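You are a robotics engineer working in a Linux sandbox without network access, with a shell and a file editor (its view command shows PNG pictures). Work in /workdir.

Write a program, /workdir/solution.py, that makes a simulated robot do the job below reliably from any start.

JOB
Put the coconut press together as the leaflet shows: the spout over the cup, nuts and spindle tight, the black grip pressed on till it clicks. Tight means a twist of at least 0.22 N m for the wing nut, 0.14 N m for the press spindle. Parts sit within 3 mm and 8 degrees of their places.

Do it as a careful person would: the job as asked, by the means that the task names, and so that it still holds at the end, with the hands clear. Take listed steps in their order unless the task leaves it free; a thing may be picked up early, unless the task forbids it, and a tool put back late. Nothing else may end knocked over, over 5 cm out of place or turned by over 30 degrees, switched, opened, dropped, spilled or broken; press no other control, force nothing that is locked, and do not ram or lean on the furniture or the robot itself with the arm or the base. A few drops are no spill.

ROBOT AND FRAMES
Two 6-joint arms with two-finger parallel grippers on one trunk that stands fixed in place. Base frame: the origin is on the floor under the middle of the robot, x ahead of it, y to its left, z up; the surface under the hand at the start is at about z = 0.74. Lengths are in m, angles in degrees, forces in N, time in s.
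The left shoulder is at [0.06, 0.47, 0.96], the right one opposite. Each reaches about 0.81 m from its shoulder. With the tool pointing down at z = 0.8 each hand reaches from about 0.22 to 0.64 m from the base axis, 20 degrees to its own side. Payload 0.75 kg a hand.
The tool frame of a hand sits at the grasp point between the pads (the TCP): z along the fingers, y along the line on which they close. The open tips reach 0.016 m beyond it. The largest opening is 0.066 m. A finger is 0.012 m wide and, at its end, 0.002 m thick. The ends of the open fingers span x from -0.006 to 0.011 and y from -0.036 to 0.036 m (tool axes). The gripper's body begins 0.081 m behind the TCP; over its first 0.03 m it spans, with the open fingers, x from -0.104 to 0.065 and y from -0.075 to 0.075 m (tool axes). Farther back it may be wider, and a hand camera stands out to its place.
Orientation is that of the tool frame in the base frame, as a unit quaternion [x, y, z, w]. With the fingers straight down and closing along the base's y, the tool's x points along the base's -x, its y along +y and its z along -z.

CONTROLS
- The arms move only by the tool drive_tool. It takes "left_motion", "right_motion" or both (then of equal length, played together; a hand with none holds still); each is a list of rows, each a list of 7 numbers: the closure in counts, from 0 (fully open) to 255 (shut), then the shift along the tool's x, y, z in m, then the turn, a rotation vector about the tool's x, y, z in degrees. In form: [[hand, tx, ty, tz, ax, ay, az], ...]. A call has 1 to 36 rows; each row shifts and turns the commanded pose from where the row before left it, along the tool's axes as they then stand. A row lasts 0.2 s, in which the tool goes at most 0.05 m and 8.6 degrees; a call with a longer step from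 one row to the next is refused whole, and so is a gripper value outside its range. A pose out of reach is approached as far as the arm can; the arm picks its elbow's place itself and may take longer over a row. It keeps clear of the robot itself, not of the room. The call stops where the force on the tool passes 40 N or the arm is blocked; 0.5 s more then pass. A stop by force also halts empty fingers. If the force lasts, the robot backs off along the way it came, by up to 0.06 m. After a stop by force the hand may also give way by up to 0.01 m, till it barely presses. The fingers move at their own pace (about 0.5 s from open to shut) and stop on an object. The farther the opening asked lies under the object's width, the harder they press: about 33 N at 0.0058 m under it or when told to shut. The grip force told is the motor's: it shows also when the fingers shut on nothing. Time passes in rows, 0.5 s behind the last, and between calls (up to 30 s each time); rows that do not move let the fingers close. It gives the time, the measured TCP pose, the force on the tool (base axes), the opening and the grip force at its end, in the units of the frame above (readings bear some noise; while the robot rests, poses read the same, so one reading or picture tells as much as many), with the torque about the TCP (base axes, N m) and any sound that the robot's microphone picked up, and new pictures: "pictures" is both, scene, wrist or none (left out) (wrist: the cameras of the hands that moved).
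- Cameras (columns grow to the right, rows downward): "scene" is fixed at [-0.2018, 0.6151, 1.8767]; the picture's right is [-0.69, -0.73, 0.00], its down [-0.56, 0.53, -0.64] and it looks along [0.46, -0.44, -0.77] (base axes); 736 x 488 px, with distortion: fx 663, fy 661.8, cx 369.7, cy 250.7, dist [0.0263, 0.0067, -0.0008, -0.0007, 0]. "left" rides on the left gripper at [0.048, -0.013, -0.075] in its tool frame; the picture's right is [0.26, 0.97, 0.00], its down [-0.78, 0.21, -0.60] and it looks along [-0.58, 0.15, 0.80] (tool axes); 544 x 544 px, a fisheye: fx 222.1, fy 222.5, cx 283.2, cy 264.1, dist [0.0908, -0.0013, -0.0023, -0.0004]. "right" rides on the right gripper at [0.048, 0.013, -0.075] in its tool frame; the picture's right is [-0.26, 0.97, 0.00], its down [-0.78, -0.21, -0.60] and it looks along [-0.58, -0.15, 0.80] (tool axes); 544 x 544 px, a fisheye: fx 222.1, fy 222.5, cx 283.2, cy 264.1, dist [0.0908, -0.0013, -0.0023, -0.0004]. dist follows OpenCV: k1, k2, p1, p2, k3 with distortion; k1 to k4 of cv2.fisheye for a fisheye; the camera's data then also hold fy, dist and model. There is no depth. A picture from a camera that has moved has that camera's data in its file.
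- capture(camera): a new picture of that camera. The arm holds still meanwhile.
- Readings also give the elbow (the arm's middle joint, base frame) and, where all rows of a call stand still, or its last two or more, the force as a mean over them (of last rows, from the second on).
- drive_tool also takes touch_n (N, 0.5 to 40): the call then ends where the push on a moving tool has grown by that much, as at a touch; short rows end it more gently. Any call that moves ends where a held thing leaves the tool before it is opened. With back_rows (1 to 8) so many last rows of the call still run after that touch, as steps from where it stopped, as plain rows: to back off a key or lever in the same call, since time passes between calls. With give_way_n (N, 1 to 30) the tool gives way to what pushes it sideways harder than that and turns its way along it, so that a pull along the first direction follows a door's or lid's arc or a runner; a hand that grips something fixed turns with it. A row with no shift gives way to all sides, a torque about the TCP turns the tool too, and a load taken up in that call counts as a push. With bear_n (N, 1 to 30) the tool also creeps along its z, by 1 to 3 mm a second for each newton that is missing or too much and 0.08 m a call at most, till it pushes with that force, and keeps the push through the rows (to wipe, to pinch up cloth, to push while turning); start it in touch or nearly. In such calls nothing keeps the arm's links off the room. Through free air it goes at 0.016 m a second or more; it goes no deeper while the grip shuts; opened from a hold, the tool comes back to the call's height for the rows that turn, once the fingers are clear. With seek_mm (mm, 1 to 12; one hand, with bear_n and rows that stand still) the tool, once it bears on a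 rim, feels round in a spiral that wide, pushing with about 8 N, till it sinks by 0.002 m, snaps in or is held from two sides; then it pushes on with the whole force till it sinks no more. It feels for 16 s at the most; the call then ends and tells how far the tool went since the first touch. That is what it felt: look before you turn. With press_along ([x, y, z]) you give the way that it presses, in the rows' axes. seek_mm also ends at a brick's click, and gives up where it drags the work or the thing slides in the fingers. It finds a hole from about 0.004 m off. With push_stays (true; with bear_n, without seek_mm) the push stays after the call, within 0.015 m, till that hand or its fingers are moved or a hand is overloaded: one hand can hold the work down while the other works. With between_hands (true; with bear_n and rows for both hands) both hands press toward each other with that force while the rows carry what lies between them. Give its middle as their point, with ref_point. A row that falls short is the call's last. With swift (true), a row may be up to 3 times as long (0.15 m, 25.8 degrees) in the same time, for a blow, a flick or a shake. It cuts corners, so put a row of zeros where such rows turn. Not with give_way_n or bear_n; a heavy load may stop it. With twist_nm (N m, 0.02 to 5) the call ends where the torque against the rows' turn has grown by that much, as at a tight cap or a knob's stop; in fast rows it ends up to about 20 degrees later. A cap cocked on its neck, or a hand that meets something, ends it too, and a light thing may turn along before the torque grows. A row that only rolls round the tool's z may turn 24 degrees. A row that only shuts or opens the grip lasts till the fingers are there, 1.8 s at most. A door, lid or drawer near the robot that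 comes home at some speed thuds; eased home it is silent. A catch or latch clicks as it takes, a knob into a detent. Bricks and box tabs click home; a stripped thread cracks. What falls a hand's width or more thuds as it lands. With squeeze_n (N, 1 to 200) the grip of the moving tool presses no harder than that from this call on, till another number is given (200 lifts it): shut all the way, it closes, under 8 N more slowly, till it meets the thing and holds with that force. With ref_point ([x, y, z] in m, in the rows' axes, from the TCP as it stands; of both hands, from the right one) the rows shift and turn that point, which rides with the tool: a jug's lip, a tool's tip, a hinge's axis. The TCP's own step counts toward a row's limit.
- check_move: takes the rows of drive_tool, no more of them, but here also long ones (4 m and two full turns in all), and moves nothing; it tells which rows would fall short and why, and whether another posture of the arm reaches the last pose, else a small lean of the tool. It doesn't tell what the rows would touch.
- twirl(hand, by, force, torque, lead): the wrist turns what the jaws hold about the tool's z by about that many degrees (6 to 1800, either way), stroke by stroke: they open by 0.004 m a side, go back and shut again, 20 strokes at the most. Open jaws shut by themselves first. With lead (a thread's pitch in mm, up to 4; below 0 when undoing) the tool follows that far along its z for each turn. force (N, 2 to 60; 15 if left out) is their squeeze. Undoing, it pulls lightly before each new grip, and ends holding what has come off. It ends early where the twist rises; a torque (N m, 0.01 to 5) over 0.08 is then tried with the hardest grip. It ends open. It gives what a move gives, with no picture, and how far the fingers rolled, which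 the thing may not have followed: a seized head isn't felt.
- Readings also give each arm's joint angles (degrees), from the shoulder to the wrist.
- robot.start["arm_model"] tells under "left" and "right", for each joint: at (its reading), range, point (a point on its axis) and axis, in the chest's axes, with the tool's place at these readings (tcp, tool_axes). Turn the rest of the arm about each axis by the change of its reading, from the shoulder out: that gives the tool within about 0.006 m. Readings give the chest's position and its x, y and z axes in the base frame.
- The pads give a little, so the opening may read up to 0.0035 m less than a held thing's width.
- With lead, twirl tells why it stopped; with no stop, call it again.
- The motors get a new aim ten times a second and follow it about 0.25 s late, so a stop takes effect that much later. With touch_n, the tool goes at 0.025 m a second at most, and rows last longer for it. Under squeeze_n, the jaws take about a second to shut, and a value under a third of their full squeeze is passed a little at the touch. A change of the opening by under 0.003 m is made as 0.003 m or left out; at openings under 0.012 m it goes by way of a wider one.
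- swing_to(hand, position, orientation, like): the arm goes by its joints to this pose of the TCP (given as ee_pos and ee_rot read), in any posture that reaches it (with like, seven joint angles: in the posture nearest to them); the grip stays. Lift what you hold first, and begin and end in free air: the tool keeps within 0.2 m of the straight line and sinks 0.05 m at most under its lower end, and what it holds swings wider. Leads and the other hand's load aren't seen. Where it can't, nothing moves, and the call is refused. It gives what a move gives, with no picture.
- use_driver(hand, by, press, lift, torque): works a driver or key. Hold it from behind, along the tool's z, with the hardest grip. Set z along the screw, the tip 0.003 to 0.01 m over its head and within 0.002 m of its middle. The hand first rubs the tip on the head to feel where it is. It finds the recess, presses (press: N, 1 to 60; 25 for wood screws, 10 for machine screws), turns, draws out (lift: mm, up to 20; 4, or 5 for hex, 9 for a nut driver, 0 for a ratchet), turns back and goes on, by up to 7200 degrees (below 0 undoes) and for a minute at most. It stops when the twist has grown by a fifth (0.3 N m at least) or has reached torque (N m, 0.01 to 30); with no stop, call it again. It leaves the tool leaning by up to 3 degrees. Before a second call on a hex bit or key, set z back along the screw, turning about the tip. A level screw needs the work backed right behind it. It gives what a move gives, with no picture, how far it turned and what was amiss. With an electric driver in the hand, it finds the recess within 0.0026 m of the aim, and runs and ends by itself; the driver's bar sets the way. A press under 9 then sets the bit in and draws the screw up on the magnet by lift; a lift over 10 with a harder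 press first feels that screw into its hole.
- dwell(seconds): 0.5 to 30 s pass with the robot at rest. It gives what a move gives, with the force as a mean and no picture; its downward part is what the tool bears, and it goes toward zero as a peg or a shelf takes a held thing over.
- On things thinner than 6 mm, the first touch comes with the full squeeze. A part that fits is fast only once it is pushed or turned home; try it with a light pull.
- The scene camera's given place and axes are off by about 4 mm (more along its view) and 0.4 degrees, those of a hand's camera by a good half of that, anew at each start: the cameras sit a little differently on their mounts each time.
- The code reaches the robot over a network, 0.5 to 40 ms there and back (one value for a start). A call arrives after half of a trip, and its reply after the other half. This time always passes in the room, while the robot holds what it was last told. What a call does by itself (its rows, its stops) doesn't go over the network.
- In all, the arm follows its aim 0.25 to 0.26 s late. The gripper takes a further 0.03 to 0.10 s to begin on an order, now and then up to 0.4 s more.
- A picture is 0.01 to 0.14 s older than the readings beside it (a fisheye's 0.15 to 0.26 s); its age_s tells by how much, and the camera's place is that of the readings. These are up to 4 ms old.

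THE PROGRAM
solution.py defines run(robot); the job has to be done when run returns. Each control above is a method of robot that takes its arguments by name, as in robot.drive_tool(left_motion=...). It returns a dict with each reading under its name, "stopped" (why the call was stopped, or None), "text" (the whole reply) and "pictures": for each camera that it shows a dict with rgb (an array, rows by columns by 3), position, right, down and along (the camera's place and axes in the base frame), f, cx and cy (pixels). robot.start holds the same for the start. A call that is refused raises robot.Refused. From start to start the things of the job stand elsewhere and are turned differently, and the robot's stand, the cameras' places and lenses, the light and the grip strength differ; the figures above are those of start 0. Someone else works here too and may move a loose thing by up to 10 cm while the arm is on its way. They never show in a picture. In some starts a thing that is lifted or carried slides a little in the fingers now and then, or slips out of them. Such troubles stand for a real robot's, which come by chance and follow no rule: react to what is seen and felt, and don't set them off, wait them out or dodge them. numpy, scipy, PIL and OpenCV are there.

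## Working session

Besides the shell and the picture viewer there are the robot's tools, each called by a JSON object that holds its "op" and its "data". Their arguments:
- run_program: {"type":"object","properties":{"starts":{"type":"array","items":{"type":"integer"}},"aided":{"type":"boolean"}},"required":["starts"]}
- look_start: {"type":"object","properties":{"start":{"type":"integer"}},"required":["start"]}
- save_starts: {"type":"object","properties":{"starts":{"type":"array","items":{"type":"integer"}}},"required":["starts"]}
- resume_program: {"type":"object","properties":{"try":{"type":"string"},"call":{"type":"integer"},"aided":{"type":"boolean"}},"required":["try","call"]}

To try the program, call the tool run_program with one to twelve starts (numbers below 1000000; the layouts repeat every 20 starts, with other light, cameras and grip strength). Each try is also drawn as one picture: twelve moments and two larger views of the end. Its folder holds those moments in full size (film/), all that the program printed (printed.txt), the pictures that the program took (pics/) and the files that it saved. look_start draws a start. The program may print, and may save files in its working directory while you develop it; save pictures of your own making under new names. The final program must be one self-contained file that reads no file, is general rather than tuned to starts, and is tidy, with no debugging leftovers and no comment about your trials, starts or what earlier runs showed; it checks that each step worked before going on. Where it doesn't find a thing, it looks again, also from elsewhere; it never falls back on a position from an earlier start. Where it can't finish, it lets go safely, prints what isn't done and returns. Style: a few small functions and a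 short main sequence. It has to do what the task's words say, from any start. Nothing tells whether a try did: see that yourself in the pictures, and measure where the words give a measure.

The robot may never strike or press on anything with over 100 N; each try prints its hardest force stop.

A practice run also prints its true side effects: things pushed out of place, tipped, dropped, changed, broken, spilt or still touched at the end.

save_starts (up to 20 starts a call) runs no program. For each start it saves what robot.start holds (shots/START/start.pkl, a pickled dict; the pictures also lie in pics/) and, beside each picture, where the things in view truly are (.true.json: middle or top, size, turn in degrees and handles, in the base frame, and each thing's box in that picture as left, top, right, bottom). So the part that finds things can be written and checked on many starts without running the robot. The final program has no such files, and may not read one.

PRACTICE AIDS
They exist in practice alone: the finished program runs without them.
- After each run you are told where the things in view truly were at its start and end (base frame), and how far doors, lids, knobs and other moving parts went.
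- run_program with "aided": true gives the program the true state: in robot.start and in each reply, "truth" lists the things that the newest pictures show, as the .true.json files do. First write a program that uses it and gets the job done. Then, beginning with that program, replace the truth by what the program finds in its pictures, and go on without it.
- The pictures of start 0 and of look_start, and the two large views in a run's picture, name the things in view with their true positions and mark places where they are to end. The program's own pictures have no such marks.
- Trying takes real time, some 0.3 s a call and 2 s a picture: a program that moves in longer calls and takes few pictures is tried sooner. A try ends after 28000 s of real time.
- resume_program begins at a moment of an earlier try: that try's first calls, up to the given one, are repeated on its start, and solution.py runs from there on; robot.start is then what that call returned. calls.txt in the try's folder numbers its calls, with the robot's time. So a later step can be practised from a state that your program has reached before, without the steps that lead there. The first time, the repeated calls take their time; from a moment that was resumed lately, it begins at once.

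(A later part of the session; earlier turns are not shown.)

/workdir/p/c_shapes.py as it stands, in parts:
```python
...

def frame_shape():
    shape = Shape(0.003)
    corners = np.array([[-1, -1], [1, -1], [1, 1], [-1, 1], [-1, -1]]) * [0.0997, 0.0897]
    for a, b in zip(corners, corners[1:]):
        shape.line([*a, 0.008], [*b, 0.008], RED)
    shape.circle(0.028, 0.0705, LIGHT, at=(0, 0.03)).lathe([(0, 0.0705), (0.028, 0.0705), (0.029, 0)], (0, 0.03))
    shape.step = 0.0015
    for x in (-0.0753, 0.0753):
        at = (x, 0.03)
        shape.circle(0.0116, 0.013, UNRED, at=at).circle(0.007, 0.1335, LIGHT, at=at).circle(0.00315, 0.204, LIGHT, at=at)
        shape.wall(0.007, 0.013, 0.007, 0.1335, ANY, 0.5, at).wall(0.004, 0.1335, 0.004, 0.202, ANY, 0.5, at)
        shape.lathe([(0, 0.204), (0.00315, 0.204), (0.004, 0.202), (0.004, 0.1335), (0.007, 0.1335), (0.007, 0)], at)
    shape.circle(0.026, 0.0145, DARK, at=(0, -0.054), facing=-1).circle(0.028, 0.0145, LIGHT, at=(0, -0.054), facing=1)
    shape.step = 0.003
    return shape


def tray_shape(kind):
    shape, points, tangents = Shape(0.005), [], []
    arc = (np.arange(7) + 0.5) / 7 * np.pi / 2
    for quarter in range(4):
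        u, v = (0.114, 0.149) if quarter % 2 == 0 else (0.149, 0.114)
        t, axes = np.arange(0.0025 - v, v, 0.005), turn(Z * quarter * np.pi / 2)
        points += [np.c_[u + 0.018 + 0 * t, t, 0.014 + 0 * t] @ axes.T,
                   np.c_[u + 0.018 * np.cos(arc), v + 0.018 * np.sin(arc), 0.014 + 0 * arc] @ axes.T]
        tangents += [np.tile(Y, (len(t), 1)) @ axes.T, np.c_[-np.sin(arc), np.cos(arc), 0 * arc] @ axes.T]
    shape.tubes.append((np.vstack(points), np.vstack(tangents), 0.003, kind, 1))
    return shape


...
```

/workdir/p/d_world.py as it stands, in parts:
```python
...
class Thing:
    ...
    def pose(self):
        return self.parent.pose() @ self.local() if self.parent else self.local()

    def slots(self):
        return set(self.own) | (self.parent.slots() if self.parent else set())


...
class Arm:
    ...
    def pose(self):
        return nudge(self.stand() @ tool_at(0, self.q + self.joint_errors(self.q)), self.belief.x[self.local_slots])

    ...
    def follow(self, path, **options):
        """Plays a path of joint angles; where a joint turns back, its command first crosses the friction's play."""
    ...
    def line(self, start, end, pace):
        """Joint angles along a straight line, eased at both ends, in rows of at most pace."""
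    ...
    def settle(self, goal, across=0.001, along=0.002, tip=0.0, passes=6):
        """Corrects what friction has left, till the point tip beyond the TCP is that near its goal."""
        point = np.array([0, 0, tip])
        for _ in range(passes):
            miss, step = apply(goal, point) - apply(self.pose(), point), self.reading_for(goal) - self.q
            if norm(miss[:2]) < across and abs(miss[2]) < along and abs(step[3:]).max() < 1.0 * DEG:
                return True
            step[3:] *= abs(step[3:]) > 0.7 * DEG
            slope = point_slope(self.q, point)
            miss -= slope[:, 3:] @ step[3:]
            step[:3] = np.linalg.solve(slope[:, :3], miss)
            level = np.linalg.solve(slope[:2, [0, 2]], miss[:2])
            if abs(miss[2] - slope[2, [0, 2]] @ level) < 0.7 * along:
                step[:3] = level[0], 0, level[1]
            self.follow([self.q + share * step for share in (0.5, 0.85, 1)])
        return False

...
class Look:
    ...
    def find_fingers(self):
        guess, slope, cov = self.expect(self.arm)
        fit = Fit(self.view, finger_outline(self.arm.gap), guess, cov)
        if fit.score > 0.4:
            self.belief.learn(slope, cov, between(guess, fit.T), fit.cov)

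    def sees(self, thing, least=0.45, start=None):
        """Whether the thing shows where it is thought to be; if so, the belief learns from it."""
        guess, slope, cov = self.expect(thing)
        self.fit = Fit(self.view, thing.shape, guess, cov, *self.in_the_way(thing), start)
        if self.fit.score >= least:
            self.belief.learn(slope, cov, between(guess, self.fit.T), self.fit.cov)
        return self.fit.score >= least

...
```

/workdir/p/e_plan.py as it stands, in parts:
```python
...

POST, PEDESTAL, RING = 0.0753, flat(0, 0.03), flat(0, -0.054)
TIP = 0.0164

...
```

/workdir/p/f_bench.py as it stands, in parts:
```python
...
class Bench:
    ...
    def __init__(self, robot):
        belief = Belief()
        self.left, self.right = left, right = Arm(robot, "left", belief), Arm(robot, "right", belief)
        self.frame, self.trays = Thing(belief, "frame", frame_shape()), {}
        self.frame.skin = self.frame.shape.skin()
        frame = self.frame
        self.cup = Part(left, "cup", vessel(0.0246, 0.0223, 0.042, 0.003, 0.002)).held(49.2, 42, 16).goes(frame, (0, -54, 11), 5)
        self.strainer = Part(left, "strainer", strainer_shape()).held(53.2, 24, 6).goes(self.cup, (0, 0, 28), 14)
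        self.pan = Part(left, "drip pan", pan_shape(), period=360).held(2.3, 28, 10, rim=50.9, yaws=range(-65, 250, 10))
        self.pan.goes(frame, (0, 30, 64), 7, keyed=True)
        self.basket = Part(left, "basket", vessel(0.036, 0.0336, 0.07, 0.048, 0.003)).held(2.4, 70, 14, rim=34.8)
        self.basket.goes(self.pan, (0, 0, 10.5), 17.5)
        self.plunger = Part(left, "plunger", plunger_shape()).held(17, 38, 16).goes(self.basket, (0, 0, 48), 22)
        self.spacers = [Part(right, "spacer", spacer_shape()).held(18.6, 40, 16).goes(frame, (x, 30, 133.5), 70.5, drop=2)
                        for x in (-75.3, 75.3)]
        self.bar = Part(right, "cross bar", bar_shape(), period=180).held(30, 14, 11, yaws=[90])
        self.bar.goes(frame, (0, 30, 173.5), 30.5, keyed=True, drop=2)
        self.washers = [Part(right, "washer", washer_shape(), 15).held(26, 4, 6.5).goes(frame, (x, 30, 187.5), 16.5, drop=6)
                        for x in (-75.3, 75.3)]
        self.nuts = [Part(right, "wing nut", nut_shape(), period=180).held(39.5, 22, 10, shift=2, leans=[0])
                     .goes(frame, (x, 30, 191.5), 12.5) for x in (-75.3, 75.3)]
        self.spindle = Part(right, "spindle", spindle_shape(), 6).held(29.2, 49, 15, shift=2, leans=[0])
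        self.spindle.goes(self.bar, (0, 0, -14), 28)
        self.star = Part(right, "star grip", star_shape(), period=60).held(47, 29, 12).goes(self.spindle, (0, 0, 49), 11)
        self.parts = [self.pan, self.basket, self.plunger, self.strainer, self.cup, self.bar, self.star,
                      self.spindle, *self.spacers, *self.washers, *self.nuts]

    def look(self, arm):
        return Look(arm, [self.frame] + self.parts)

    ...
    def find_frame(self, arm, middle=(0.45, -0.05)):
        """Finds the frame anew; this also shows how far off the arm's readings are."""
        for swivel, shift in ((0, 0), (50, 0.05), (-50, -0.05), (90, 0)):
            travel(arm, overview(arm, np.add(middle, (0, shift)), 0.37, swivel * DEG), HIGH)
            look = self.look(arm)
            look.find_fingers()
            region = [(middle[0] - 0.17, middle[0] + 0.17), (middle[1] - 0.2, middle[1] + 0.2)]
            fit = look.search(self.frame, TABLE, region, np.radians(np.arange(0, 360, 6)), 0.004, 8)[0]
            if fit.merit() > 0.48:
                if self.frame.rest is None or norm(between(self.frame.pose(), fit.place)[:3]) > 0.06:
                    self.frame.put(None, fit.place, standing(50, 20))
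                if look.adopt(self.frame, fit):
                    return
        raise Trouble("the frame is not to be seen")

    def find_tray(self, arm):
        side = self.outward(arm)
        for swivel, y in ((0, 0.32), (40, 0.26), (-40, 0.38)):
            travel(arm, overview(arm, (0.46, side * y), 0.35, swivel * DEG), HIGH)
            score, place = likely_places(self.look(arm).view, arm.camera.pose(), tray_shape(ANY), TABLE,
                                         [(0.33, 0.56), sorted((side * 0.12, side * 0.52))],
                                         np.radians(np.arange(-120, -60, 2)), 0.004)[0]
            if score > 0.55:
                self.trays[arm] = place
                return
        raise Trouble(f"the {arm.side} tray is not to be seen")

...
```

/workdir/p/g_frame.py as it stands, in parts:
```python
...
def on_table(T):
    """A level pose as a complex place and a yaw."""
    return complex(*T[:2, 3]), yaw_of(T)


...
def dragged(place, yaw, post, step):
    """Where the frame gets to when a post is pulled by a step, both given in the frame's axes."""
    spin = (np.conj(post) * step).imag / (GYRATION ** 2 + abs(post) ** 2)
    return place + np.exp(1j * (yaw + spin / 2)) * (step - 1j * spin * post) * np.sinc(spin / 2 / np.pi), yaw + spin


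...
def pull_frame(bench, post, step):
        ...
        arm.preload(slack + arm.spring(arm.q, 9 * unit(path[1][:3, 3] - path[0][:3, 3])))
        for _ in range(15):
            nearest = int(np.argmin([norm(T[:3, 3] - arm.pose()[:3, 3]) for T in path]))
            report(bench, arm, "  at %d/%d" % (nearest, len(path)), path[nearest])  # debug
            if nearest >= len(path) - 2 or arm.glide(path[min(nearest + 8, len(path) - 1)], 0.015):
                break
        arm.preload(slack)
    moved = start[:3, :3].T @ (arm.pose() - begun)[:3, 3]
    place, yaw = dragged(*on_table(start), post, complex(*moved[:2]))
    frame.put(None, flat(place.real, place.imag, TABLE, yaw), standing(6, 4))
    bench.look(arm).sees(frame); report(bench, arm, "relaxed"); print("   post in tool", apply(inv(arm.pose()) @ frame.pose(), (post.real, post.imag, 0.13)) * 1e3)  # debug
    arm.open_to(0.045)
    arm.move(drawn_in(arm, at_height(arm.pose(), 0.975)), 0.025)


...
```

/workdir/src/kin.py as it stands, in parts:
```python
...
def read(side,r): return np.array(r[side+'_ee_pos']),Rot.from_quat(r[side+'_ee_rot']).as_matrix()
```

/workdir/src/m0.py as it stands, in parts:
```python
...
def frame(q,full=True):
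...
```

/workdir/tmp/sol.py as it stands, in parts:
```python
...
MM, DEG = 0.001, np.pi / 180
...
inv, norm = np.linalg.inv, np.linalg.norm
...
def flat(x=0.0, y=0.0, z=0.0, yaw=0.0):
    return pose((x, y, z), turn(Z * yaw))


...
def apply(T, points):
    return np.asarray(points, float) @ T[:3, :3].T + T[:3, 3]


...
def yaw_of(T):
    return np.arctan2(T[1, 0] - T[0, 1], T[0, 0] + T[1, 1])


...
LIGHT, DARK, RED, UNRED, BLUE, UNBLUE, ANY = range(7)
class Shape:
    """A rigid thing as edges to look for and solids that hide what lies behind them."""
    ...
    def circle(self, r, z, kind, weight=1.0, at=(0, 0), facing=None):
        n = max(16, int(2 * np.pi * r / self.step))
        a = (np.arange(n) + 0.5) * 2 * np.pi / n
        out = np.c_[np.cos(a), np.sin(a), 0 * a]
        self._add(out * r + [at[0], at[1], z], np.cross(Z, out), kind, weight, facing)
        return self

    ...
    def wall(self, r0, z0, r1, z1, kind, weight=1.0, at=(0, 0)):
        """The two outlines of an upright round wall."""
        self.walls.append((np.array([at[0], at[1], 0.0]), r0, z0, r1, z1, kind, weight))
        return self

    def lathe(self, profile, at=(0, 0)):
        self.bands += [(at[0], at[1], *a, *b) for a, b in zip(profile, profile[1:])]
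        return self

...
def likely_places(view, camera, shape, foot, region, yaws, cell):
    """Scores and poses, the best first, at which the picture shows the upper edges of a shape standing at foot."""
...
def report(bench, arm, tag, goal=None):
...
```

```bash
cd /workdir; cat p/x3.py p/x6.py p/x7.py; cat show.sh; cat tmp/bf.py | head -60; cat dev.py; cat off.py; ls runs; cat shots/0/pics/*scene*.true.json | head -150
```

```text
def run(robot):
    bench = setup(robot)
    for arm in (bench.left, bench.right):
        arm.move(drawn_in(arm, at_height(arm.pose(), HIGH + 0.01)))
    bench.find_tray(bench.left)
    bench.find_frame(bench.right)
    report(bench, bench.right, "found")
    bench.find_tray(bench.right)
    draw_frame_near(bench)
    bench.park(bench.right)
    checkpoint(bench, "drawn")
def run(robot):
    bench = setup(robot)
    bench.find_frame(bench.left, bench.frame.pose()[:2, 3])
    bench.survey(bench.left)
    for part in (bench.cup, bench.strainer, bench.pan, bench.basket, bench.plunger):
        put_on(bench, part)
    bench.park(bench.left)
    checkpoint(bench, "left done")
def run(robot):
    bench = setup(robot)
    bench.survey(bench.right)
    for part in (*bench.spacers, bench.bar, *bench.washers):
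        put_on(bench, part)
#!/bin/bash
sed 's/own \[[^]]*\]//; s/aim-q \[[^]]*\]//; s/frame \[[^]]*\] [0-9.-]* |//; s/  */ /g' runs/$1/printed.txt | cut -c1-${2:-170}
from off import *
def make(q):
    shape = Shape(0.003)
    corners = np.array([[-1, -1], [1, -1], [1, 1], [-1, 1], [-1, -1]]) * [q['a'], q['b']]
    for a, b in zip(corners, corners[1:]):
        shape.line([*a, q['h']], [*b, q['h']], RED, facing=-1).line([*a, q['h0']], [*b, q['h0']], RED, facing=1)
    shape.circle(q['pr'], q['pz'], LIGHT, at=(0, q['py'])).lathe([(0, q['pz']), (q['pr'], q['pz']), (q['pr'], 0)], (0, q['py']))
    shape.step = 0.0015
    for x in (-q['x'], q['x']):
        at = (x, q['y'])
        shape.circle(q['fr'], q['fz'], UNRED, at=at).circle(q['sr'], q['sz'], LIGHT, at=at).circle(q['tr'], q['tz'], LIGHT, at=at)
        shape.wall(q['r1'], 0.013, q['r1'], 0.1335, ANY, 0.5, at).wall(q['r2'], 0.1335, q['r2'], 0.202, ANY, 0.5, at)
        shape.lathe([(0, q['tz']), (q['tr'], q['tz']), (q['r2'], q['tz']-.002), (q['r2'], q['sz']), (q['r1'], q['sz']), (q['r1'], 0)], at)
    shape.circle(q['ri'], q['rz'], DARK, at=(0, q['ry']), facing=-1).circle(q['ro'], q['rz'], LIGHT, at=(0, q['ry']), facing=1)
    shape.step = 0.003
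    return shape
q=dict(a=.1,b=.09,h=.009,h0=0.004,pr=.028,pz=.071,py=.03,x=.0753,y=.03,fr=.0116,fz=.013,sr=.007,sz=.1335,tr=.00315,tz=.204,r1=.007,r2=.004,ri=.026,ro=.028,rz=.0145,ry=-.054)
obs=[];ims=[]
for run in ('010_start12','010_start9','011_start12','012_start12'):
    s,L,P=logpics(run)
    for n in P:
        b,look=at(run,n)
        if b.frame.rest is None or (look.arm.gap<.015 and run[2]=='0'): continue
        guess,slope,cov=look.expect(b.frame); o,r=look.in_the_way(b.frame)
        f=Fit(look.view,b.frame.shape,guess,cov+np.diag(spread(2,.5)**2),o,r)
        if f.score>.55 and f.shown>.3: obs.append(dict(view=look.view,T=f.T,cov=np.diag(spread(5,2)**2),others=o+[(sh,f.T@pl) for sh,pl in r],name=(run,n)))
print(len(obs))
q=bundle(make,q,[k for k in q if k not in('a','tz')],obs,8)
for o in obs[5::12][:6]: ims.append(overlay(o['view'],[(make(q),o['T'])],scale=600,others=o['others']))
sheet(ims,3,'tmp/a.png')
import numpy as np, cv2, json, pickle
from PIL import Image
def load(path):
    p=json.load(open(path[:-4]+'.json'))
    for k in ('position','right','down','along','dist'): p[k]=np.array(p[k],float)
    p['rgb']=np.array(Image.open(path).convert('RGB'))
    return p
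def axes(p):
    M=np.array([p['right'],p['down'],p['along']],float).T
    u,_,vt=np.linalg.svd(M); return u@vt
def proj_cam(p,Q):
    Q=np.asarray(Q,float); d=p['dist']
    if p['model']=='fisheye':
        r=np.hypot(Q[...,0],Q[...,1])+1e-12; th=np.arctan2(r,Q[...,2]); t2=th*th
        s=th*(1+t2*(d[0]+t2*(d[1]+t2*(d[2]+t2*d[3]))))/r
        x,y=Q[...,0]*s,Q[...,1]*s
    else:
        a,b=Q[...,0]/Q[...,2],Q[...,1]/Q[...,2]; r2=a*a+b*b
        k=1+r2*(d[0]+r2*(d[1]+r2*d[4]))
        x=a*k+2*d[2]*a*b+d[3]*(r2+2*a*a); y=b*k+d[2]*(r2+2*b*b)+2*d[3]*a*b
    return np.stack([p['f']*x+p['cx'],p['fy']*y+p['cy']],-1)
def proj(p,P): return proj_cam(p,(np.asarray(P,float)-p['position'])@axes(p))
def ray_cam(p,uv):
    uv=np.asarray(uv,float); x=(uv[...,0]-p['cx'])/p['f']; y=(uv[...,1]-p['cy'])/p['fy']; d=p['dist']
    if p['model']=='fisheye':
        rd=np.hypot(x,y)+1e-12; th=rd.copy()
        for _ in range(30):
            t2=th*th; th=rd/(1+t2*(d[0]+t2*(d[1]+t2*(d[2]+t2*d[3]))))
        return np.stack([x/rd*np.sin(th),y/rd*np.sin(th),np.cos(th)],-1)
    a,b=x,y
    for _ in range(10):
        r2=a*a+b*b;k=1+r2*(d[0]+r2*(d[1]+r2*d[4]))
        a,b=(x-2*d[2]*a*b-d[3]*(r2+2*a*a))/k,(y-d[2]*(r2+2*b*b)-2*d[3]*a*b)/k
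    v=np.stack([a,b,np.ones_like(a)],-1); return v/np.linalg.norm(v,axis=-1,keepdims=True)
def ray(p,uv): return ray_cam(p,uv)@axes(p).T
def hit(p,uv,z):
    d=ray(p,uv); return p['position']+d*((z-p['position'][2])/d[...,2])[...,None]
def virt(p,target,fov=40,n=800,up=(0,0,1)):
    a=np.asarray(target,float)-p['position']; a/=np.linalg.norm(a)
    r=np.cross(a,up); r/=np.linalg.norm(r); d=np.cross(a,r)
    t=np.tan(np.radians(fov/2))*np.linspace(-1,1,n); X,Y=np.meshgrid(t,t)
    uv=proj(p,p['position']+a+X[...,None]*r+Y[...,None]*d).astype(np.float32)
    return cv2.remap(p['rgb'],uv[...,0],uv[...,1],cv2.INTER_CUBIC)
def plane(p,o,ex,ey,w,h,s):
    X,Y=np.meshgrid(np.arange(w)*s,np.arange(h)*s)
    uv=proj(p,np.asarray(o)+X[...,None]*np.asarray(ex)+Y[...,None]*np.asarray(ey)).astype(np.float32)
    return cv2.remap(p['rgb'],uv[...,0],uv[...,1],cv2.INTER_CUBIC)
def save(im,path): Image.fromarray(np.ascontiguousarray(im)).save(path)
def sheet(ims,cols,path):
    h=max(i.shape[0] for i in ims);w=max(i.shape[1] for i in ims)
    rows=(len(ims)+cols-1)//cols; S=np.zeros((rows*h,cols*w,3),np.uint8)
    for k,i in enumerate(ims):
        if i.ndim==2: i=np.dstack([i]*3)
        S[k//cols*h:k//cols*h+i.shape[0],k%cols*w:k%cols*w+i.shape[1]]=i
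    save(S,path)
def label(im,t):
    im=np.ascontiguousarray(im).copy(); cv2.putText(im,str(t),(4,16),0,0.55,(0,0,0),3); cv2.putText(im,str(t),(4,16),0,0.55,(255,255,0),1); return im
import sys; sys.path.insert(0,'/workdir/p')
def overlay(view,items,box=None,scale=3,pad=12,others=()):
    """items: (shape,T_cam) ; draws visible edges"""
    import b_vision as vis
    pts=[]
    for sh,T in items:
        P,t,k,w,_=vis.visible_edges(view,sh,T,list(others)+[(s,U) for s,U in items if s is not sh]); pts.append(view.pixels(vis.apply(T,P)))
    allp=np.vstack(pts)
    if box is None:
        lo=np.maximum(allp.min(0)-pad,0).astype(int); hi=np.minimum(allp.max(0)+pad,543).astype(int); box=(*lo,*hi)
    x0,y0,x1,y1=box
    if scale>50: scale=scale/max(x1-x0,y1-y0)
    M=np.array([[scale,0,-x0*scale],[0,scale,-y0*scale]],float)
    im=cv2.warpAffine(view.pic['rgb'],M,(int((x1-x0)*scale),int((y1-y0)*scale)),flags=cv2.INTER_CUBIC)
    for p,c in zip(pts,[(0,255,0),(255,0,255),(0,255,255),(255,255,0)]*5):
        for q in p: cv2.circle(im,tuple(((q-[x0,y0])*scale*16).round().astype(int)),16,c,-1,cv2.LINE_AA,4)
    return im
def zoom(rgb,box,scale,gamma=1.0,grid=20):
    x0,y0,x1,y1=box
    M=np.array([[scale,0,-x0*scale],[0,scale,-y0*scale]],float)
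    im=cv2.warpAffine(rgb,M,(int((x1-x0)*scale),int((y1-y0)*scale)),flags=cv2.INTER_CUBIC)
    im=(255*(im/255.)**gamma).astype(np.uint8)
    if grid:
        for x in range(-(-x0//grid)*grid,x1,grid):
            cv2.putText(im,str(x),(int((x-x0)*scale)-10,10),0,0.35,(255,255,0),1)
            for y in range(-(-y0//grid)*grid,y1,grid): cv2.circle(im,(int((x-x0)*scale),int((y-y0)*scale)),1,(255,255,0),-1)
        for y in range(-(-y0//grid)*grid,y1,grid): cv2.putText(im,str(y),(0,int((y-y0)*scale)+4),0,0.35,(255,255,0),1)
    return im
def mount0(side):
    import b_vision as vis
    s=1 if side=='right' else -1
    M=np.array([[-0.2588*s,0.9659,0],[-0.7753,-0.2077*s,-0.5965],[-0.5762,-0.1544*s,0.8026]]).T
    u,_,vt=np.linalg.svd(M); return vis.pose([0.048,0.013*s,-0.075],u@vt)
def pairs(run):
    import glob
    L=pickle.load(open(f'/workdir/runs/{run}/log.pkl','rb'))
    fs=sorted(glob.glob(f'/workdir/runs/{run}/pics/*.png'))[3:]; out={}
    for e in L:
        for c in e['pictures']:
            pos=e['pictures'][c]['position']
            for f in fs:
                if f.endswith(c+'.png') and np.allclose(json.load(open(f[:-4]+'.json'))['position'],pos,atol=1e-6): out[f.split('/')[-1][:-4]]=e; fs.remove(f); break
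    return out
def bundle(make,q,free,obs,iters=6,verbose=True,priors=None):
    """obs: list of dict(view,T,cov,others,args). Adjusts shape parameters and poses."""
    import b_vision as vis
    q=dict(q)
    for it in range(iters):
        H=np.eye(len(free))/0.002**2;g=np.zeros(len(free));sc=[]
        for o in obs:
            args=o.get('args',()); sh=make(q,*args); v=o['view']; o.setdefault('G',o['T'])
            F=vis.Fit(v,sh,o['T'],o['cov'],o.get('others',()),reach=o.get('reach',4)); o['T']=T=F.T; o['fit']=F; sc.append(F.score)
            if F.count==0: continue
            P,tan,uv,n,match,off,hold=F.marks; eye=vis.inv(T)[:3,3]
            uv=v.pixels(vis.apply(T,P)); miss=off-np.sum((uv-F.marks[2])*n,1)[:,None]; r=np.take_along_axis(miss,np.abs(miss).argmin(1)[:,None],1)[:,0]; r[np.abs(r)>3]=0
            P0=sh.edges(eye)[0]; from scipy.spatial import cKDTree
            idx=cKDTree(P0).query(P)[1]; Jq=[]
            for k in free:
                q2=dict(q);q2[k]+=1e-6;P1=make(q2,*args).edges(eye)[0]
                if len(P1)!=len(P0): q2[k]-=2e-6;P1=make(q2,*args).edges(eye)[0]; P1=2*P0-P1
                Jq.append(np.sum((v.pixels(vis.apply(T,P+(P1-P0)[idx]))-uv)*n,1)/1e-6)
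            Jq=np.array(Jq).T
            Jp=np.stack([np.sum((v.pixels(vis.apply(vis.nudge(T,d),P))-uv)*n,1)/1e-6 for d in 1e-6*np.eye(6)],1)
            C=o['cov'] if np.ndim(o['cov'])==2 else np.diag(o['cov']**2)
            A=Jp.T@(hold[:,None]*Jp)+np.linalg.inv(C+1e-16*np.eye(6));B=Jp.T@(hold[:,None]*Jq);K=np.linalg.solve(A,B).T
            H+=Jq.T@(hold[:,None]*Jq)-K@B; g+=Jq.T@(hold*r)-K@(Jp.T@(hold*r))
        d=np.linalg.solve(H,g)*1.3
        for k,x in zip(free,d): q[k]+=x
    if verbose: print('score',np.round(np.mean(sc),3),{k:'%.2f~%.2f'%(q[k]*1e3,s*1e3) for k,s in zip(free,np.sqrt(np.diag(np.linalg.inv(H))))})
    return q
def cov_at(G,sig):
    import b_vision as vis
    A=np.stack([vis.between(G,vis.pose(d[:3],vis.turn(d[3:]))@G)/1e-6 for d in 1e-6*np.eye(6)],1); return A@np.diag(sig**2)@A.T
def bundle(make,q,free,obs,iters=6,verbose=True,qsig=0.003):
    """obs: dicts(view,T,G(prior mean),cov,others,args,group). Shared poses within a group, anchored priors."""
    import b_vision as vis
    from scipy.spatial import cKDTree
    q=dict(q);q0=dict(q);nq=len(free)
    groups={}
    for i,o in enumerate(obs): groups.setdefault(o.get('group',('own',i)),[]).append(o); o.setdefault('G',o['T'])
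    for it in range(iters):
        H=np.eye(nq)/qsig**2;g=np.array([q0[k]-q[k] for k in free])/qsig**2;sc=[];back=[]
        for os_ in groups.values():
            o=os_[0];T=o['T'];C=o['cov'] if np.ndim(o['cov'])==2 else np.diag(o['cov']**2)
            A=np.linalg.inv(C+1e-16*np.eye(6));a=A@vis.between(T,o['G']);B=np.zeros((6,nq))
            for o in os_:
                args=o.get('args',()); sh=make(q,*args); v=o['view']
                P,tan,kind,w,_=vis.visible_edges(v,sh,T,o.get('others',()))
                if len(P)<5: continue
                uv,n,ln=vis.edge_lines(v,T,P,tan); w=w*np.minimum(1,ln*sh.step/3)
                off,worth=vis.edge_candidates(v,uv,n,kind,6); width=max(0.7,3*0.7**it)
                pull=worth/(1+(off/(1.5*width))**2)**2; k=pull.argmax(1); r=off[np.arange(len(k)),k]; m=pull.max(1); r[m<1e-6]=0
                hold=m*w*min(1,60/w.sum())/0.25/max(1,width)**2; o['score']=np.sum(m*w)/w.sum(); sc.append(o['score']); o['res']=(P,r,m)
                eye=vis.inv(T)[:3,3];P0=sh.edges(eye)[0];idx=cKDTree(P0).query(P)[1]; Jq=[]
                for k in free:
                    q2=dict(q);q2[k]+=1e-6;P1=make(q2,*args).edges(eye)[0]
                    if len(P1)!=len(P0):
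                        q2[k]-=2e-6;P1=make(q2,*args).edges(eye)[0]; P1=2*P0-P1 if len(P1)==len(P0) else P0
                    Jq.append(np.sum((v.pixels(vis.apply(T,P+(P1-P0)[idx]))-uv)*n,1)/1e-6)
                Jq=np.array(Jq).T.reshape(len(P),nq)
                Jp=np.stack([np.sum((v.pixels(vis.apply(vis.nudge(T,d),P))-uv)*n,1)/1e-6 for d in 1e-6*np.eye(6)],1)
                A+=Jp.T@(hold[:,None]*Jp);B+=Jp.T@(hold[:,None]*Jq);a+=Jp.T@(hold*r);H+=Jq.T@(hold[:,None]*Jq);g+=Jq.T@(hold*r)
            K=np.linalg.solve(A,B).T;H-=K@B;g-=K@a;back.append((os_,A,B,a))
        d=np.linalg.solve(H,g)
        for k,x in zip(free,d): q[k]+=float(x)
        for os_,A,B,a in back:
            T=vis.nudge(os_[0]['T'],np.linalg.solve(A,a-B@d))
            for o in os_: o['T']=T
    if verbose: print('score',np.round(np.mean(sc),3),' '.join('%s=%.2f~%.2f'%(k,q[k]*1e3,s*1e3) for k,s in zip(free,np.sqrt(np.diag(np.linalg.inv(H))))))
    return q
def mount_of(run,side,start=None):
    import vis,models
    v=vis.View(load(f'/workdir/runs/{run}/pics/000_{side}.png')); G=vis.inv(mount0(side))
    return vis.inv(vis.Fit(v,models.finger_outline(0.0659),G,cov_at(G,vis.spread(2.5,0.2))).T)

def replay(run):
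    """start reply, log with pictures loaded lazily"""
    import glob
    L=pickle.load(open(f'/workdir/runs/{run}/log.pkl','rb'))
    fs=sorted(glob.glob(f'/workdir/runs/{run}/pics/*.png'))[3:]
    for e in L:
        for c in e['reply'].get('pictures',{}): e['file']=fs.pop(0); assert e['file'].endswith(c+'.png'); e['side']=c
    return L
def with_rgb(e):
    r=dict(e['reply']);r['pictures']={e['side']:dict(r['pictures'][e['side']],rgb=np.array(Image.open(e['file']).convert('RGB')))};return r
def truth(n):
    t=[]
    for c in ('scene','left','right'):
        for x in json.load(open(f'/workdir/shots/{n}/pics/000_{c}.true.json'))['things']:
            if not any(y['centre']==x['centre'] for y in t): t.append(x)
    return t
def scatter(x,y,title='',size=(420,320),c=None,line=False):
    x,y=np.asarray(x,float),np.asarray(y,float);w,h=size;im=np.full((h,w,3),255,np.uint8)
    lo=np.array([x.min(),y.min()]);hi=np.array([x.max(),y.max()]);pad=(hi-lo)*.05+1e-9;lo-=pad;hi+=pad
    f=lambda a,b:(int((a-lo[0])/(hi[0]-lo[0])*w),int(h-(b-lo[1])/(hi[1]-lo[1])*h))
    for k in(0,1):
        s=10**np.floor(np.log10((hi[k]-lo[k])/2));s*=1 if (hi[k]-lo[k])/s<10 else 2
        for v in np.arange(np.ceil(lo[k]/s)*s,hi[k],s):
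            a,b=(f(v,lo[1]),f(v,hi[1])) if k==0 else (f(lo[0],v),f(hi[0],v))
            cv2.line(im,a,b,(215,215,215),1);cv2.putText(im,'%g'%round(v,6),(a[0]+1,a[1]-3),0,.35,(90,90,90),1)
    for i in range(len(x)):
        cv2.circle(im,f(x[i],y[i]),2,[(0,0,220),(220,0,0),(0,150,0),(200,120,0)][int(c[i])%4 if c is not None else 0],-1)
        if line and i: cv2.line(im,f(x[i-1],y[i-1]),f(x[i],y[i]),(0,0,220),1)
    cv2.putText(im,title,(40,14),0,.45,(0,0,0),1);cv2.rectangle(im,(0,0),(w-1,h-1),(0,0,0));return im
def logpics(run):
    import glob
    s,L=pickle.load(open(f'/workdir/runs/{run}/log.pkl','rb'))
    fs=sorted(glob.glob(f'/workdir/runs/{run}/pics/*.png')); meta=[json.load(open(f[:-4]+'.json')) for f in fs]; out={}
    for e in L:
        for c,p in e['reply'].get('pictures',{}).items():
            for f,m in zip(fs,meta):
                if f.endswith(c+'.png') and np.allclose(m['position'],p['position'],atol=1e-6): e['file']=f; e['side']=c; out[e['n']]=e; meta.remove(m); fs.remove(f); break
    return s,L,out
def rows(run,a,b,side='right'):
    s,L=pickle.load(open(f'/workdir/runs/{run}/log.pkl','rb'))
    for e in L:
        if a<=e['n']<=b:
            r=e['reply'];print(e['n'],e['tool'],'%.1f'%r['time'],(np.array(r[side+'_ee_pos'])*1e3).round(1),'F',r[side+'_ft_force'],'T',r[side+'_wrist_torque'],'gap %.1f'%(r[side+'_finger_gap']*1e3),r[side+'_joint angles'],r['stopped'] or '')
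def pics(run,ns,out='tmp/a.png',cols=3,box=None,scale=1):
    P=logpics(run)[2]; ims=[]
    for n in ns:
        im=np.array(Image.open(P[n]['file']).convert('RGB'))
        if box: im=zoom(im,box,scale,grid=0)
        ims.append(label(im,n))
    sheet(ims,cols,out)
"""offline: from off import *; b,look=at('012_start12',417)"""
from dev import *
import os,subprocess
subprocess.run('python3 build.py p/x7.py debug out=tmp/sol.py',shell=True,stdout=subprocess.DEVNULL)
exec(open('/workdir/tmp/sol.py').read())
class _F:
    Refused=Exception; n=0
    def __init__(s,start): s.start=start
_cache={}
def at(run,n):
    global SPY
    if run not in _cache: _cache[run]=logpics(run)
    s,L,P=_cache[run]; e=P[n]; SPY=_F(s); SPY.n=n
    b=Bench(SPY); restore(b,e['state']); arm=getattr(b,e['side'])
    look=Look.__new__(Look); look.arm,look.camera,look.things,look.belief=arm,arm.camera,[b.frame]+b.parts,arm.belief
    look.view=View(dict(e['reply']['pictures'][e['side']],rgb=np.array(Image.open(e['file']).convert('RGB'))))
    TRUTH['now']=e['reply'].get('truth') or []
    return b,look
def ov(look,things,scale=500,box=None,fingers=False):
    eye=inv(look.camera.pose()); items=[(t.shape,eye@t.pose()) for t in things]
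    if fingers: return overlay(look.view,items+[(finger_outline(look.arm.gap),inv(look.camera.local()))],box=box,scale=scale)
    return overlay(look.view,items,box=box,scale=scale,others=[(finger_bulk(look.arm.gap),inv(look.camera.local()))])
002_start0
003_start0
004_start0
005_start0
006_start1
006_start2
006_start3
006_start5
006_start8
006_start9
007_start16
007_start2
007_start4
007_start8
007_start9
008_start12
008_start2
009_start12
010_start12
010_start9
011_start12
012_start12
{"time_s": 0.0, "things": [{"name": "press frame", "centre": [0.437, -0.037, 0.842], "size": [0.2, 0.18, 0.204], "yaw": -169.0, "tilt": 0, "foot_top_z": [0.74, 0.944], "box": [327, 182, 447, 308]}, {"name": "milk cup", "centre": [0.344, 0.246, 0.764], "size": [0.049, 0.049, 0.042], "yaw": -87.0, "tilt": 0, "foot_top_z": [0.743, 0.785], "box": [301, 342, 314, 374]}, {"name": "milk strainer", "centre": [0.349, 0.362, 0.755], "size": [0.054, 0.054, 0.024], "yaw": -87.0, "tilt": 0, "foot_top_z": [0.743, 0.767], "box": [251, 381, 280, 409]}, {"name": "drip pan", "centre": [0.516, 0.371, 0.757], "size": [0.105, 0.131, 0.028], "yaw": -87.0, "tilt": 0, "foot_top_z": [0.743, 0.771], "box": [178, 313, 232, 366]}, {"name": "press basket", "centre": [0.549, 0.249, 0.778], "size": [0.073, 0.073, 0.07], "yaw": -87.0, "tilt": 0, "foot_top_z": [0.743, 0.813], "box": [227, 268, 268, 316]}, {"name": "plunger", "centre": [0.447, 0.248, 0.762], "size": [0.064, 0.064, 0.038], "yaw": -87.0, "tilt": 0, "foot_top_z": [0.743, 0.781], "box": [266, 317, 298, 346]}, {"name": "post spacer", "centre": [0.486, -0.232, 0.763], "size": [0.02, 0.02, 0.04], "yaw": -87.0, "tilt": 0, "foot_top_z": [0.743, 0.783], "box": [427, 189, 436, 206]}, {"name": "post spacer", "centre": [0.488, -0.287, 0.763], "size": [0.02, 0.02, 0.04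], "yaw": -87.0, "tilt": 0, "foot_top_z": [0.743, 0.783], "box": [442, 176, 451, 194]}, {"name": "cross bar", "centre": [0.565, -0.313, 0.75], "size": [0.188, 0.03, 0.014], "yaw": -87.0, "tilt": 0, "foot_top_z": [0.743, 0.757], "box": [413, 145, 457, 181]}, {"name": "thick washer", "centre": [0.416, -0.235, 0.757], "size": [0.027, 0.027, 0.004], "yaw": -87.0, "tilt": 0, "foot_top_z": [0.755, 0.759], "box": [448, 209, 460, 219]}, {"name": "thick washer", "centre": [0.418, -0.29, 0.757], "size": [0.027, 0.027, 0.004], "yaw": -87.0, "tilt": 0, "foot_top_z": [0.755, 0.759], "box": [464, 197, 475, 206]}, {"name": "wing nut", "centre": [0.341, -0.243, 0.754], "size": [0.04, 0.018, 0.022], "yaw": -87.0, "tilt": 0, "foot_top_z": [0.743, 0.765], "box": [475, 223, 488, 237]}, {"name": "wing nut", "centre": [0.344, -0.315, 0.754], "size": [0.04, 0.018, 0.022], "yaw": -87.0, "tilt": 0, "foot_top_z": [0.743, 0.765], "box": [494, 206, 507, 220]}, {"name": "press spindle", "centre": [0.492, -0.377, 0.776], "size": [0.03, 0.03, 0.06], "yaw": -87.0, "tilt": 0, "foot_top_z": [0.746, 0.806], "box": [464, 152, 478, 167]}, {"name": "star grip", "centre": [0.398, -0.391, 0.757], "size": [0.05, 0.05, 0.029], "yaw": -87.0, "tilt": 0, "foot_top_z": [0.743, 0.772], "box": [493, 174, 515, 193]}, {"name": "fittings tray", "centre": [0.455, -0.318, 0.755], "size": [0.27, 0.34, 0.031], "yaw": -87.0, "tilt": 0, "foot_top_z": [0.74, 0.771], "box": [409, 132, 554, 256]}]}
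```

View /workdir/start0/pics/000_scene.png

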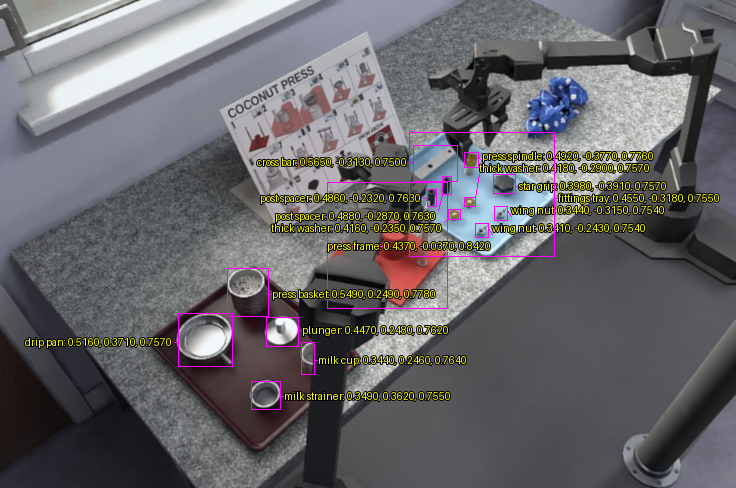

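```bash
cd /workdir; python3 - <<'E'
import re
def sub(f,a,b,n=1):
    s=open(f).read(); assert a in s,(f,a); open(f,'w').write(s.replace(a,b) if n==0 else s.replace(a,b,n))
s=open('p/c_shapes.py').read()
i,j=s.index('def frame_shape'),s.index('def tray_shape')
s=s[:i]+'''def frame_shape():
    shape = Shape(0.003)
    corners = np.array([[-1, -1], [1, -1], [1, 1], [-1, 1], [-1, -1]]) * [0.1, 0.09]
    for a, b in zip(corners, corners[1:]):
        shape.line([*a, 0.0092], [*b, 0.0092], RED, facing=-1).line([*a, 0.0063], [*b, 0.0063], RED, facing=1)
    shape.circle(0.0277, 0.0722, LIGHT, at=(0, 0.03)).lathe([(0, 0.0722), (0.0277, 0.0722), (0.0285, 0)], (0, 0.03))
    shape.step = 0.0015
    for at in ((-0.075, 0.03), (0.075, 0.03)):
        shape.circle(0.01125, 0.0155, UNRED, at=at).circle(0.0071, 0.1348, LIGHT, at=at).circle(0.00306, 0.204, LIGHT, at=at)
        shape.wall(0.0069, 0.016, 0.0069, 0.134, ANY, 0.5, at).wall(0.0039, 0.135, 0.0039, 0.202, ANY, 0.5, at)
        shape.lathe(MM * np.array([(0, 204), (3.06, 204), (3.9, 202), (3.9, 134.8), (7.1, 134.8), (6.9, 0)]), at)
    shape.circle(0.0268, 0.0168, DARK, at=(0, -0.053), facing=-1).circle(0.028, 0.0168, LIGHT, at=(0, -0.053), facing=1)
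    shape.step = 0.003
    return shape


'''+s[j:]
open('p/c_shapes.py','w').write(s)
sub('p/e_plan.py','POST, PEDESTAL, RING = 0.0753, flat(0, 0.03), flat(0, -0.054)\nTIP = 0.0164','POST, TIP = 0.075, 0.0164')
f='p/f_bench.py'
sub(f,'(0, -54, 11), 5)','(0, -53, 12), 5)'); sub(f,'(0, 30, 64), 7','(0, 30, 65), 7'); sub(f,'(0, 0, 10.5), 17.5','(0, 0, 10), 18')
sub(f,'(x, 30, 133.5), 70.5','(x, 30, 135), 69'); sub(f,'(-75.3, 75.3)','(-75, 75)',0); sub(f,'(0, 30, 173.5), 30.5','(0, 30, 175), 29')
sub(f,'(x, 30, 187.5), 16.5','(x, 30, 189), 15'); sub(f,'(x, 30, 191.5), 12.5','(x, 30, 193), 11')
sub(f,'''            score, place = likely_places(self.look(arm).view, arm.camera.pose(),''','''            look = self.look(arm)
            look.find_fingers()
            score, place = likely_places(look.view, arm.camera.pose(),''')
sub(f,'''            look = self.look(arm)
            for part in loose:''','''            look = self.look(arm)
            look.find_fingers()
            for part in loose:''')
sub('p/d_world.py','if fit.score > 0.4:','if fit.score > 0.5:')
sub('p/d_world.py','''            self.follow([self.q + share * step for share in (0.5, 0.85, 1)])
''','''            if miss[2] < 0 and self.force()[2] > 10:
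                break
            self.follow([self.q + share * step for share in (0.5, 0.85, 1)])
''')
sub('p/d_world.py','''    def slots(self):
        return {*self.joint''','''    def force(self):
        return np.array(self.reply[self.side + "_ft_force"])

    def slots(self):
        return {*self.joint''')
f='p/g_frame.py'
sub(f,'''    bench.look(arm).sees(frame); report(bench, arm, "relaxed"); print("   post in tool", apply(inv(arm.pose()) @ frame.pose(), (post.real, post.imag, 0.13)) * 1e3)  # debug
''','''    report(bench, arm, "relaxed")  # debug
''')
sub(f,'''    place, yaw = dragged(*on_table(start), post, complex(*moved[:2]))
''','''    spin = dragged(*on_table(start), post, complex(*moved[:2]))[1] - yaw_of(start)
    place, yaw = dragged(*on_table(start), post, complex(*moved[:2]) * np.exp(-0.5j * spin))
''')
E
grep -n "def dragged" -A5 p/g_frame.py; cat tmp/plan2.py | head -50; ./show.sh 010_start9 200 | grep -E "PULL|after pull|relaxed" | cut -c1-200; grep -E "PULL|after pull" runs/010_start9/printed.txt | cut -c1-120;  grep -E "PULL|after pull" runs/010_start12/printed.txt | cut -c1-120
```

```text
39:def dragged(place, yaw, post, step):
40-    """Where the frame gets to when a post is pulled by a step, both given in the frame's axes."""
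41-    spin = (np.conj(post) * step).imag / (GYRATION ** 2 + abs(post) ** 2)
42-    return place + np.exp(1j * (yaw + spin / 2)) * (step - 1j * spin * post) * np.sinc(spin / 2 / np.pi), yaw + spin
43-
44-
import sys
sys.argv=['x']
__name__='x'
exec(open('tmp/plan1.py').read().replace("/workdir/solution.py","/workdir/tmp/sol.py"))
rng=np.random.default_rng(0)
for n in range(20):
    b,g=true_bench(n);t=time.time();strip=free_strip(b);out=[];worst=1
    for k in range(25):
        a=next_pull(b)
        if a is None: break
        post,step=a; p,y=on_table(b.frame.pose())
        real=step+0.003*complex(*rng.normal(size=2))
        for s in (.25,.5,.75,1):
            p2,y2=dragged(p,y,post,real*s)
            c=p2+np.exp(1j*y2)*CORNERS; worst=min(worst,c.imag.min()-strip[0],strip[1]-c.imag.max())
        b.frame.put(None,flat(p2.real,p2.imag,TABLE,y+(y2-y)*(1+.1*rng.normal())),standing(1,1))
        out.append('%s%.0f'%('AB'[int(post.real>0)],abs(step)*1e3))
    p,y=on_table(b.frame.pose())
    posts=p+np.exp(1j*y)*POSTS
    print(n,np.round(np.array(strip)*1e3),'end',np.round(p*1e3),round(y/DEG),'posts %.3f ped %.3f'%(abs(posts-complex(*b.right.shoulder[:2])).max(),abs(posts.mean()-complex(*b.left.shoulder[:2]))),'margin %.0f'%(worst*1e3),len(out),' '.join(out),'%.1fs'%(time.time()-t))
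PULL [75.+30.j 40.-69.j] [-126.78 174.04 259.9 644.57]
#27 relaxed: tcp [467.2 -45.54 874.86] gap 10.0 F [ 6.4 5.5 -7.6] T [ 0.08 -0.19 -0.04] 
#30 after pull: tcp [465.23 -48.59 979.19] gap 45.1 F [ 0.2 1.1 -1.8] T [ 0.09 -0.01 0.01] 
PULL [75.+30.j 57.-57.j] [-126.78 174.04 259.9 644.57]
#46 relaxed: tcp [373.93 -34.44 868.7 ] gap 10.3 F [-3.7 -2.6 0. ] T [ 0.02 -0.17 -0.09] 
#49 after pull: tcp [376.32 -35.03 969.96] gap 45.1 F [-0.1 0.2 -1.4] T [ 0.04 -0.03 -0.03] 
PULL [-75.+30.j 69.+40.j] [-126.78 174.04 259.9 644.57]
#62 relaxed: tcp [462.99 -50.76 866.72] gap 10.5 F [1.9 2.3 0.9] T [-0.04 0.06 -0.11] 
#65 after pull: tcp [463.04 -54.68 965.67] gap 45.4 F [ 0.2 -0.3 -1.2] T [ 0. -0.07 0.05] 
PULL [-75.+30.j 58.-16.j] [-126.78 174.04 259.9 644.57]
#79 relaxed: tcp [385.14 -26.35 868.63] gap 10.3 F [-0.4 1.1 0.5] T [ 0. -0.16 -0.09] 
#82 after pull: tcp [386.89 -29.91 970.83] gap 45.1 F [ 0.6 2.2 -1. ] T [-0.02 0.09 0.03] 
PULL [-75.+30.j -26.+15.j] [-126.78 174.04 259.9 644.57]
#93 relaxed: tcp [404.7 -37.76 868.86] gap 10.0 F [ 1.8 -3. 1.5] T [-0.01 -0.08 -0.01] 
#96 after pull: tcp [392.05 -29.7 969.67] gap 45.1 F [ 0.5 0.6 -1.5] T [ 0.09 -0.04 0.02] 
PULL [75.+30.j 4. +7.j] [-126.78 174.04 259.9 644.57]
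#106 relaxed: tcp [252.87 -62.06 873.22] gap 10.8 F [ 0.9 0.4 -1.2] T [ 0.13 -0.06 -0.01] 
#109 after pull: tcp [253.14 -65.14 967.71] gap 44.8 F [-0.1 0.4 -2.4] T [ 0.1 -0.04 0.07] 
PULL [75.+30.j -0.-16.j] [-126.78 174.04 259.9 644.57]
#119 relaxed: tcp [232.17 -38.31 870.04] gap 10.5 F [-3.6 -7.8 4.6] T [ 0.12 -0.11 -0.11] 
#122 after pull: tcp [231.13 -37.48 967.16] gap 45.6 F [ 0.1 1.8 -1.8] T [ 0.05 -0.03 -0.05] 
PULL None [-126.78 174.04 259.9 644.57]
PULL [75.+30.j 40.-69.j] [-126.78  174.04  259.9   644.57]
#30 after pull: frame [485.76  25.48] -127.6 | tcp [465.23 -48.59 979.19] gap 45.1 F [ 0.2  1.1 -1.8] T [ 0.09 -0.01  0.
PULL [75.+30.j 57.-57.j] [-126.78  174.04  259.9   644.57]
#49 after pull: frame [429.  18.] -153.5 | tcp [376.32 -35.03 969.96] gap 45.1 F [-0.1  0.2 -1.4] T [ 0.04 -0.03 -0.03] 
PULL [-75.+30.j  69.+40.j] [-126.78  174.04  259.9   644.57]
#65 after pull: frame [381.08 -28.74] -176.7 | tcp [463.04 -54.68 965.67] gap 45.4 F [ 0.2 -0.3 -1.2] T [ 0.   -0.07  0.
PULL [-75.+30.j  58.-16.j] [-126.78  174.04  259.9   644.57]
#82 after pull: frame [309.57  -6.02] -176.8 | tcp [386.89 -29.91 970.83] gap 45.1 F [ 0.6  2.2 -1. ] T [-0.02  0.09  0.
PULL [-75.+30.j -26.+15.j] [-126.78  174.04  259.9   644.57]
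#96 after pull: frame [329.05 -14.63] -179.5 | tcp [392.05 -29.7  969.67] gap 45.1 F [ 0.5  0.6 -1.5] T [ 0.09 -0.04  0.
PULL [75.+30.j  4. +7.j] [-126.78  174.04  259.9   644.57]
#109 after pull: frame [321.96 -27.36] -175.9 | tcp [253.14 -65.14 967.71] gap 44.8 F [-0.1  0.4 -2.4] T [ 0.1  -0.04  0
PULL [75.+30.j -0.-16.j] [-126.78  174.04  259.9   644.57]
#122 after pull: frame [313.32  -9.19] 177.5 | tcp [231.13 -37.48 967.16] gap 45.6 F [ 0.1  1.8 -1.8] T [ 0.05 -0.03 -0.
PULL None [-126.78  174.04  259.9   644.57]
PULL [ 75.+30.j -57.+57.j] [-265.     73.38  256.59  637.  ]
#25 after pull: frame [383.87 -83.25] 36.2 | tcp [426.65 -12.39 985.04] gap 44.7 F [ 1.7  1.6 -1.2] T [-0.01  0.07  0.  
PULL [ 75.+30.j -40.+69.j] [-265.     73.38  256.59  637.  ]
#41 after pull: frame [334.72 -84.58] 58.5 | tcp [347.67  -0.49 964.57] gap 45.4 F [-0.6 -0.3 -1.9] T [ 0.07 -0.01 -0.04
PULL [-75.+30.j  -0.-80.j] [-265.     73.38  256.59  637.  ]
#60 after pull: frame [ 382.57 -110.54] 83.7 | tcp [ 384.16  -83.   1041.89] gap 45.8 F [-1.7 -3.5 -1.2] T [0.03 0.   0.
PULL [75.+30.j  0.+80.j] [-265.     73.38  256.59  637.  ]
#75 after pull: frame [330.26 -99.95] 110.7 | tcp [270.87 -38.02 965.65] gap 45.4 F [ 0.5  0.6 -2.1] T [ 0.07 -0.03 -0.0
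PULL [-75.+30.j -40.-69.j] [-265.     73.38  256.59  637.  ]
#93 after pull: frame [ 379.24 -107.11] 135.8 | tcp [ 405.85 -174.    968.27] gap 45.1 F [ 1.1  0.6 -2.4] T [ 0.05 -0.04
PULL [75.+30.j 12.+43.j] [-265.     73.38  256.59  637.  ]
#111 after pull: frame [ 351.48 -123.03] 150.9 | tcp [ 273.25 -116.18  978.62] gap 45.8 F [-0.2  0.5 -2.3] T [0.04 0.02 
PULL [-75.+30.j  21.-77.j] [-265.     73.38  256.59  637.  ]
#128 after pull: frame [329.78 -58.78] 172.5 | tcp [ 408.1  -101.71  964.47] gap 45.1 F [ 0.3 -0.3 -2.3] T [ 0.05 -0.04 
PULL None [-265.     73.38  256.59  637.  ]
```

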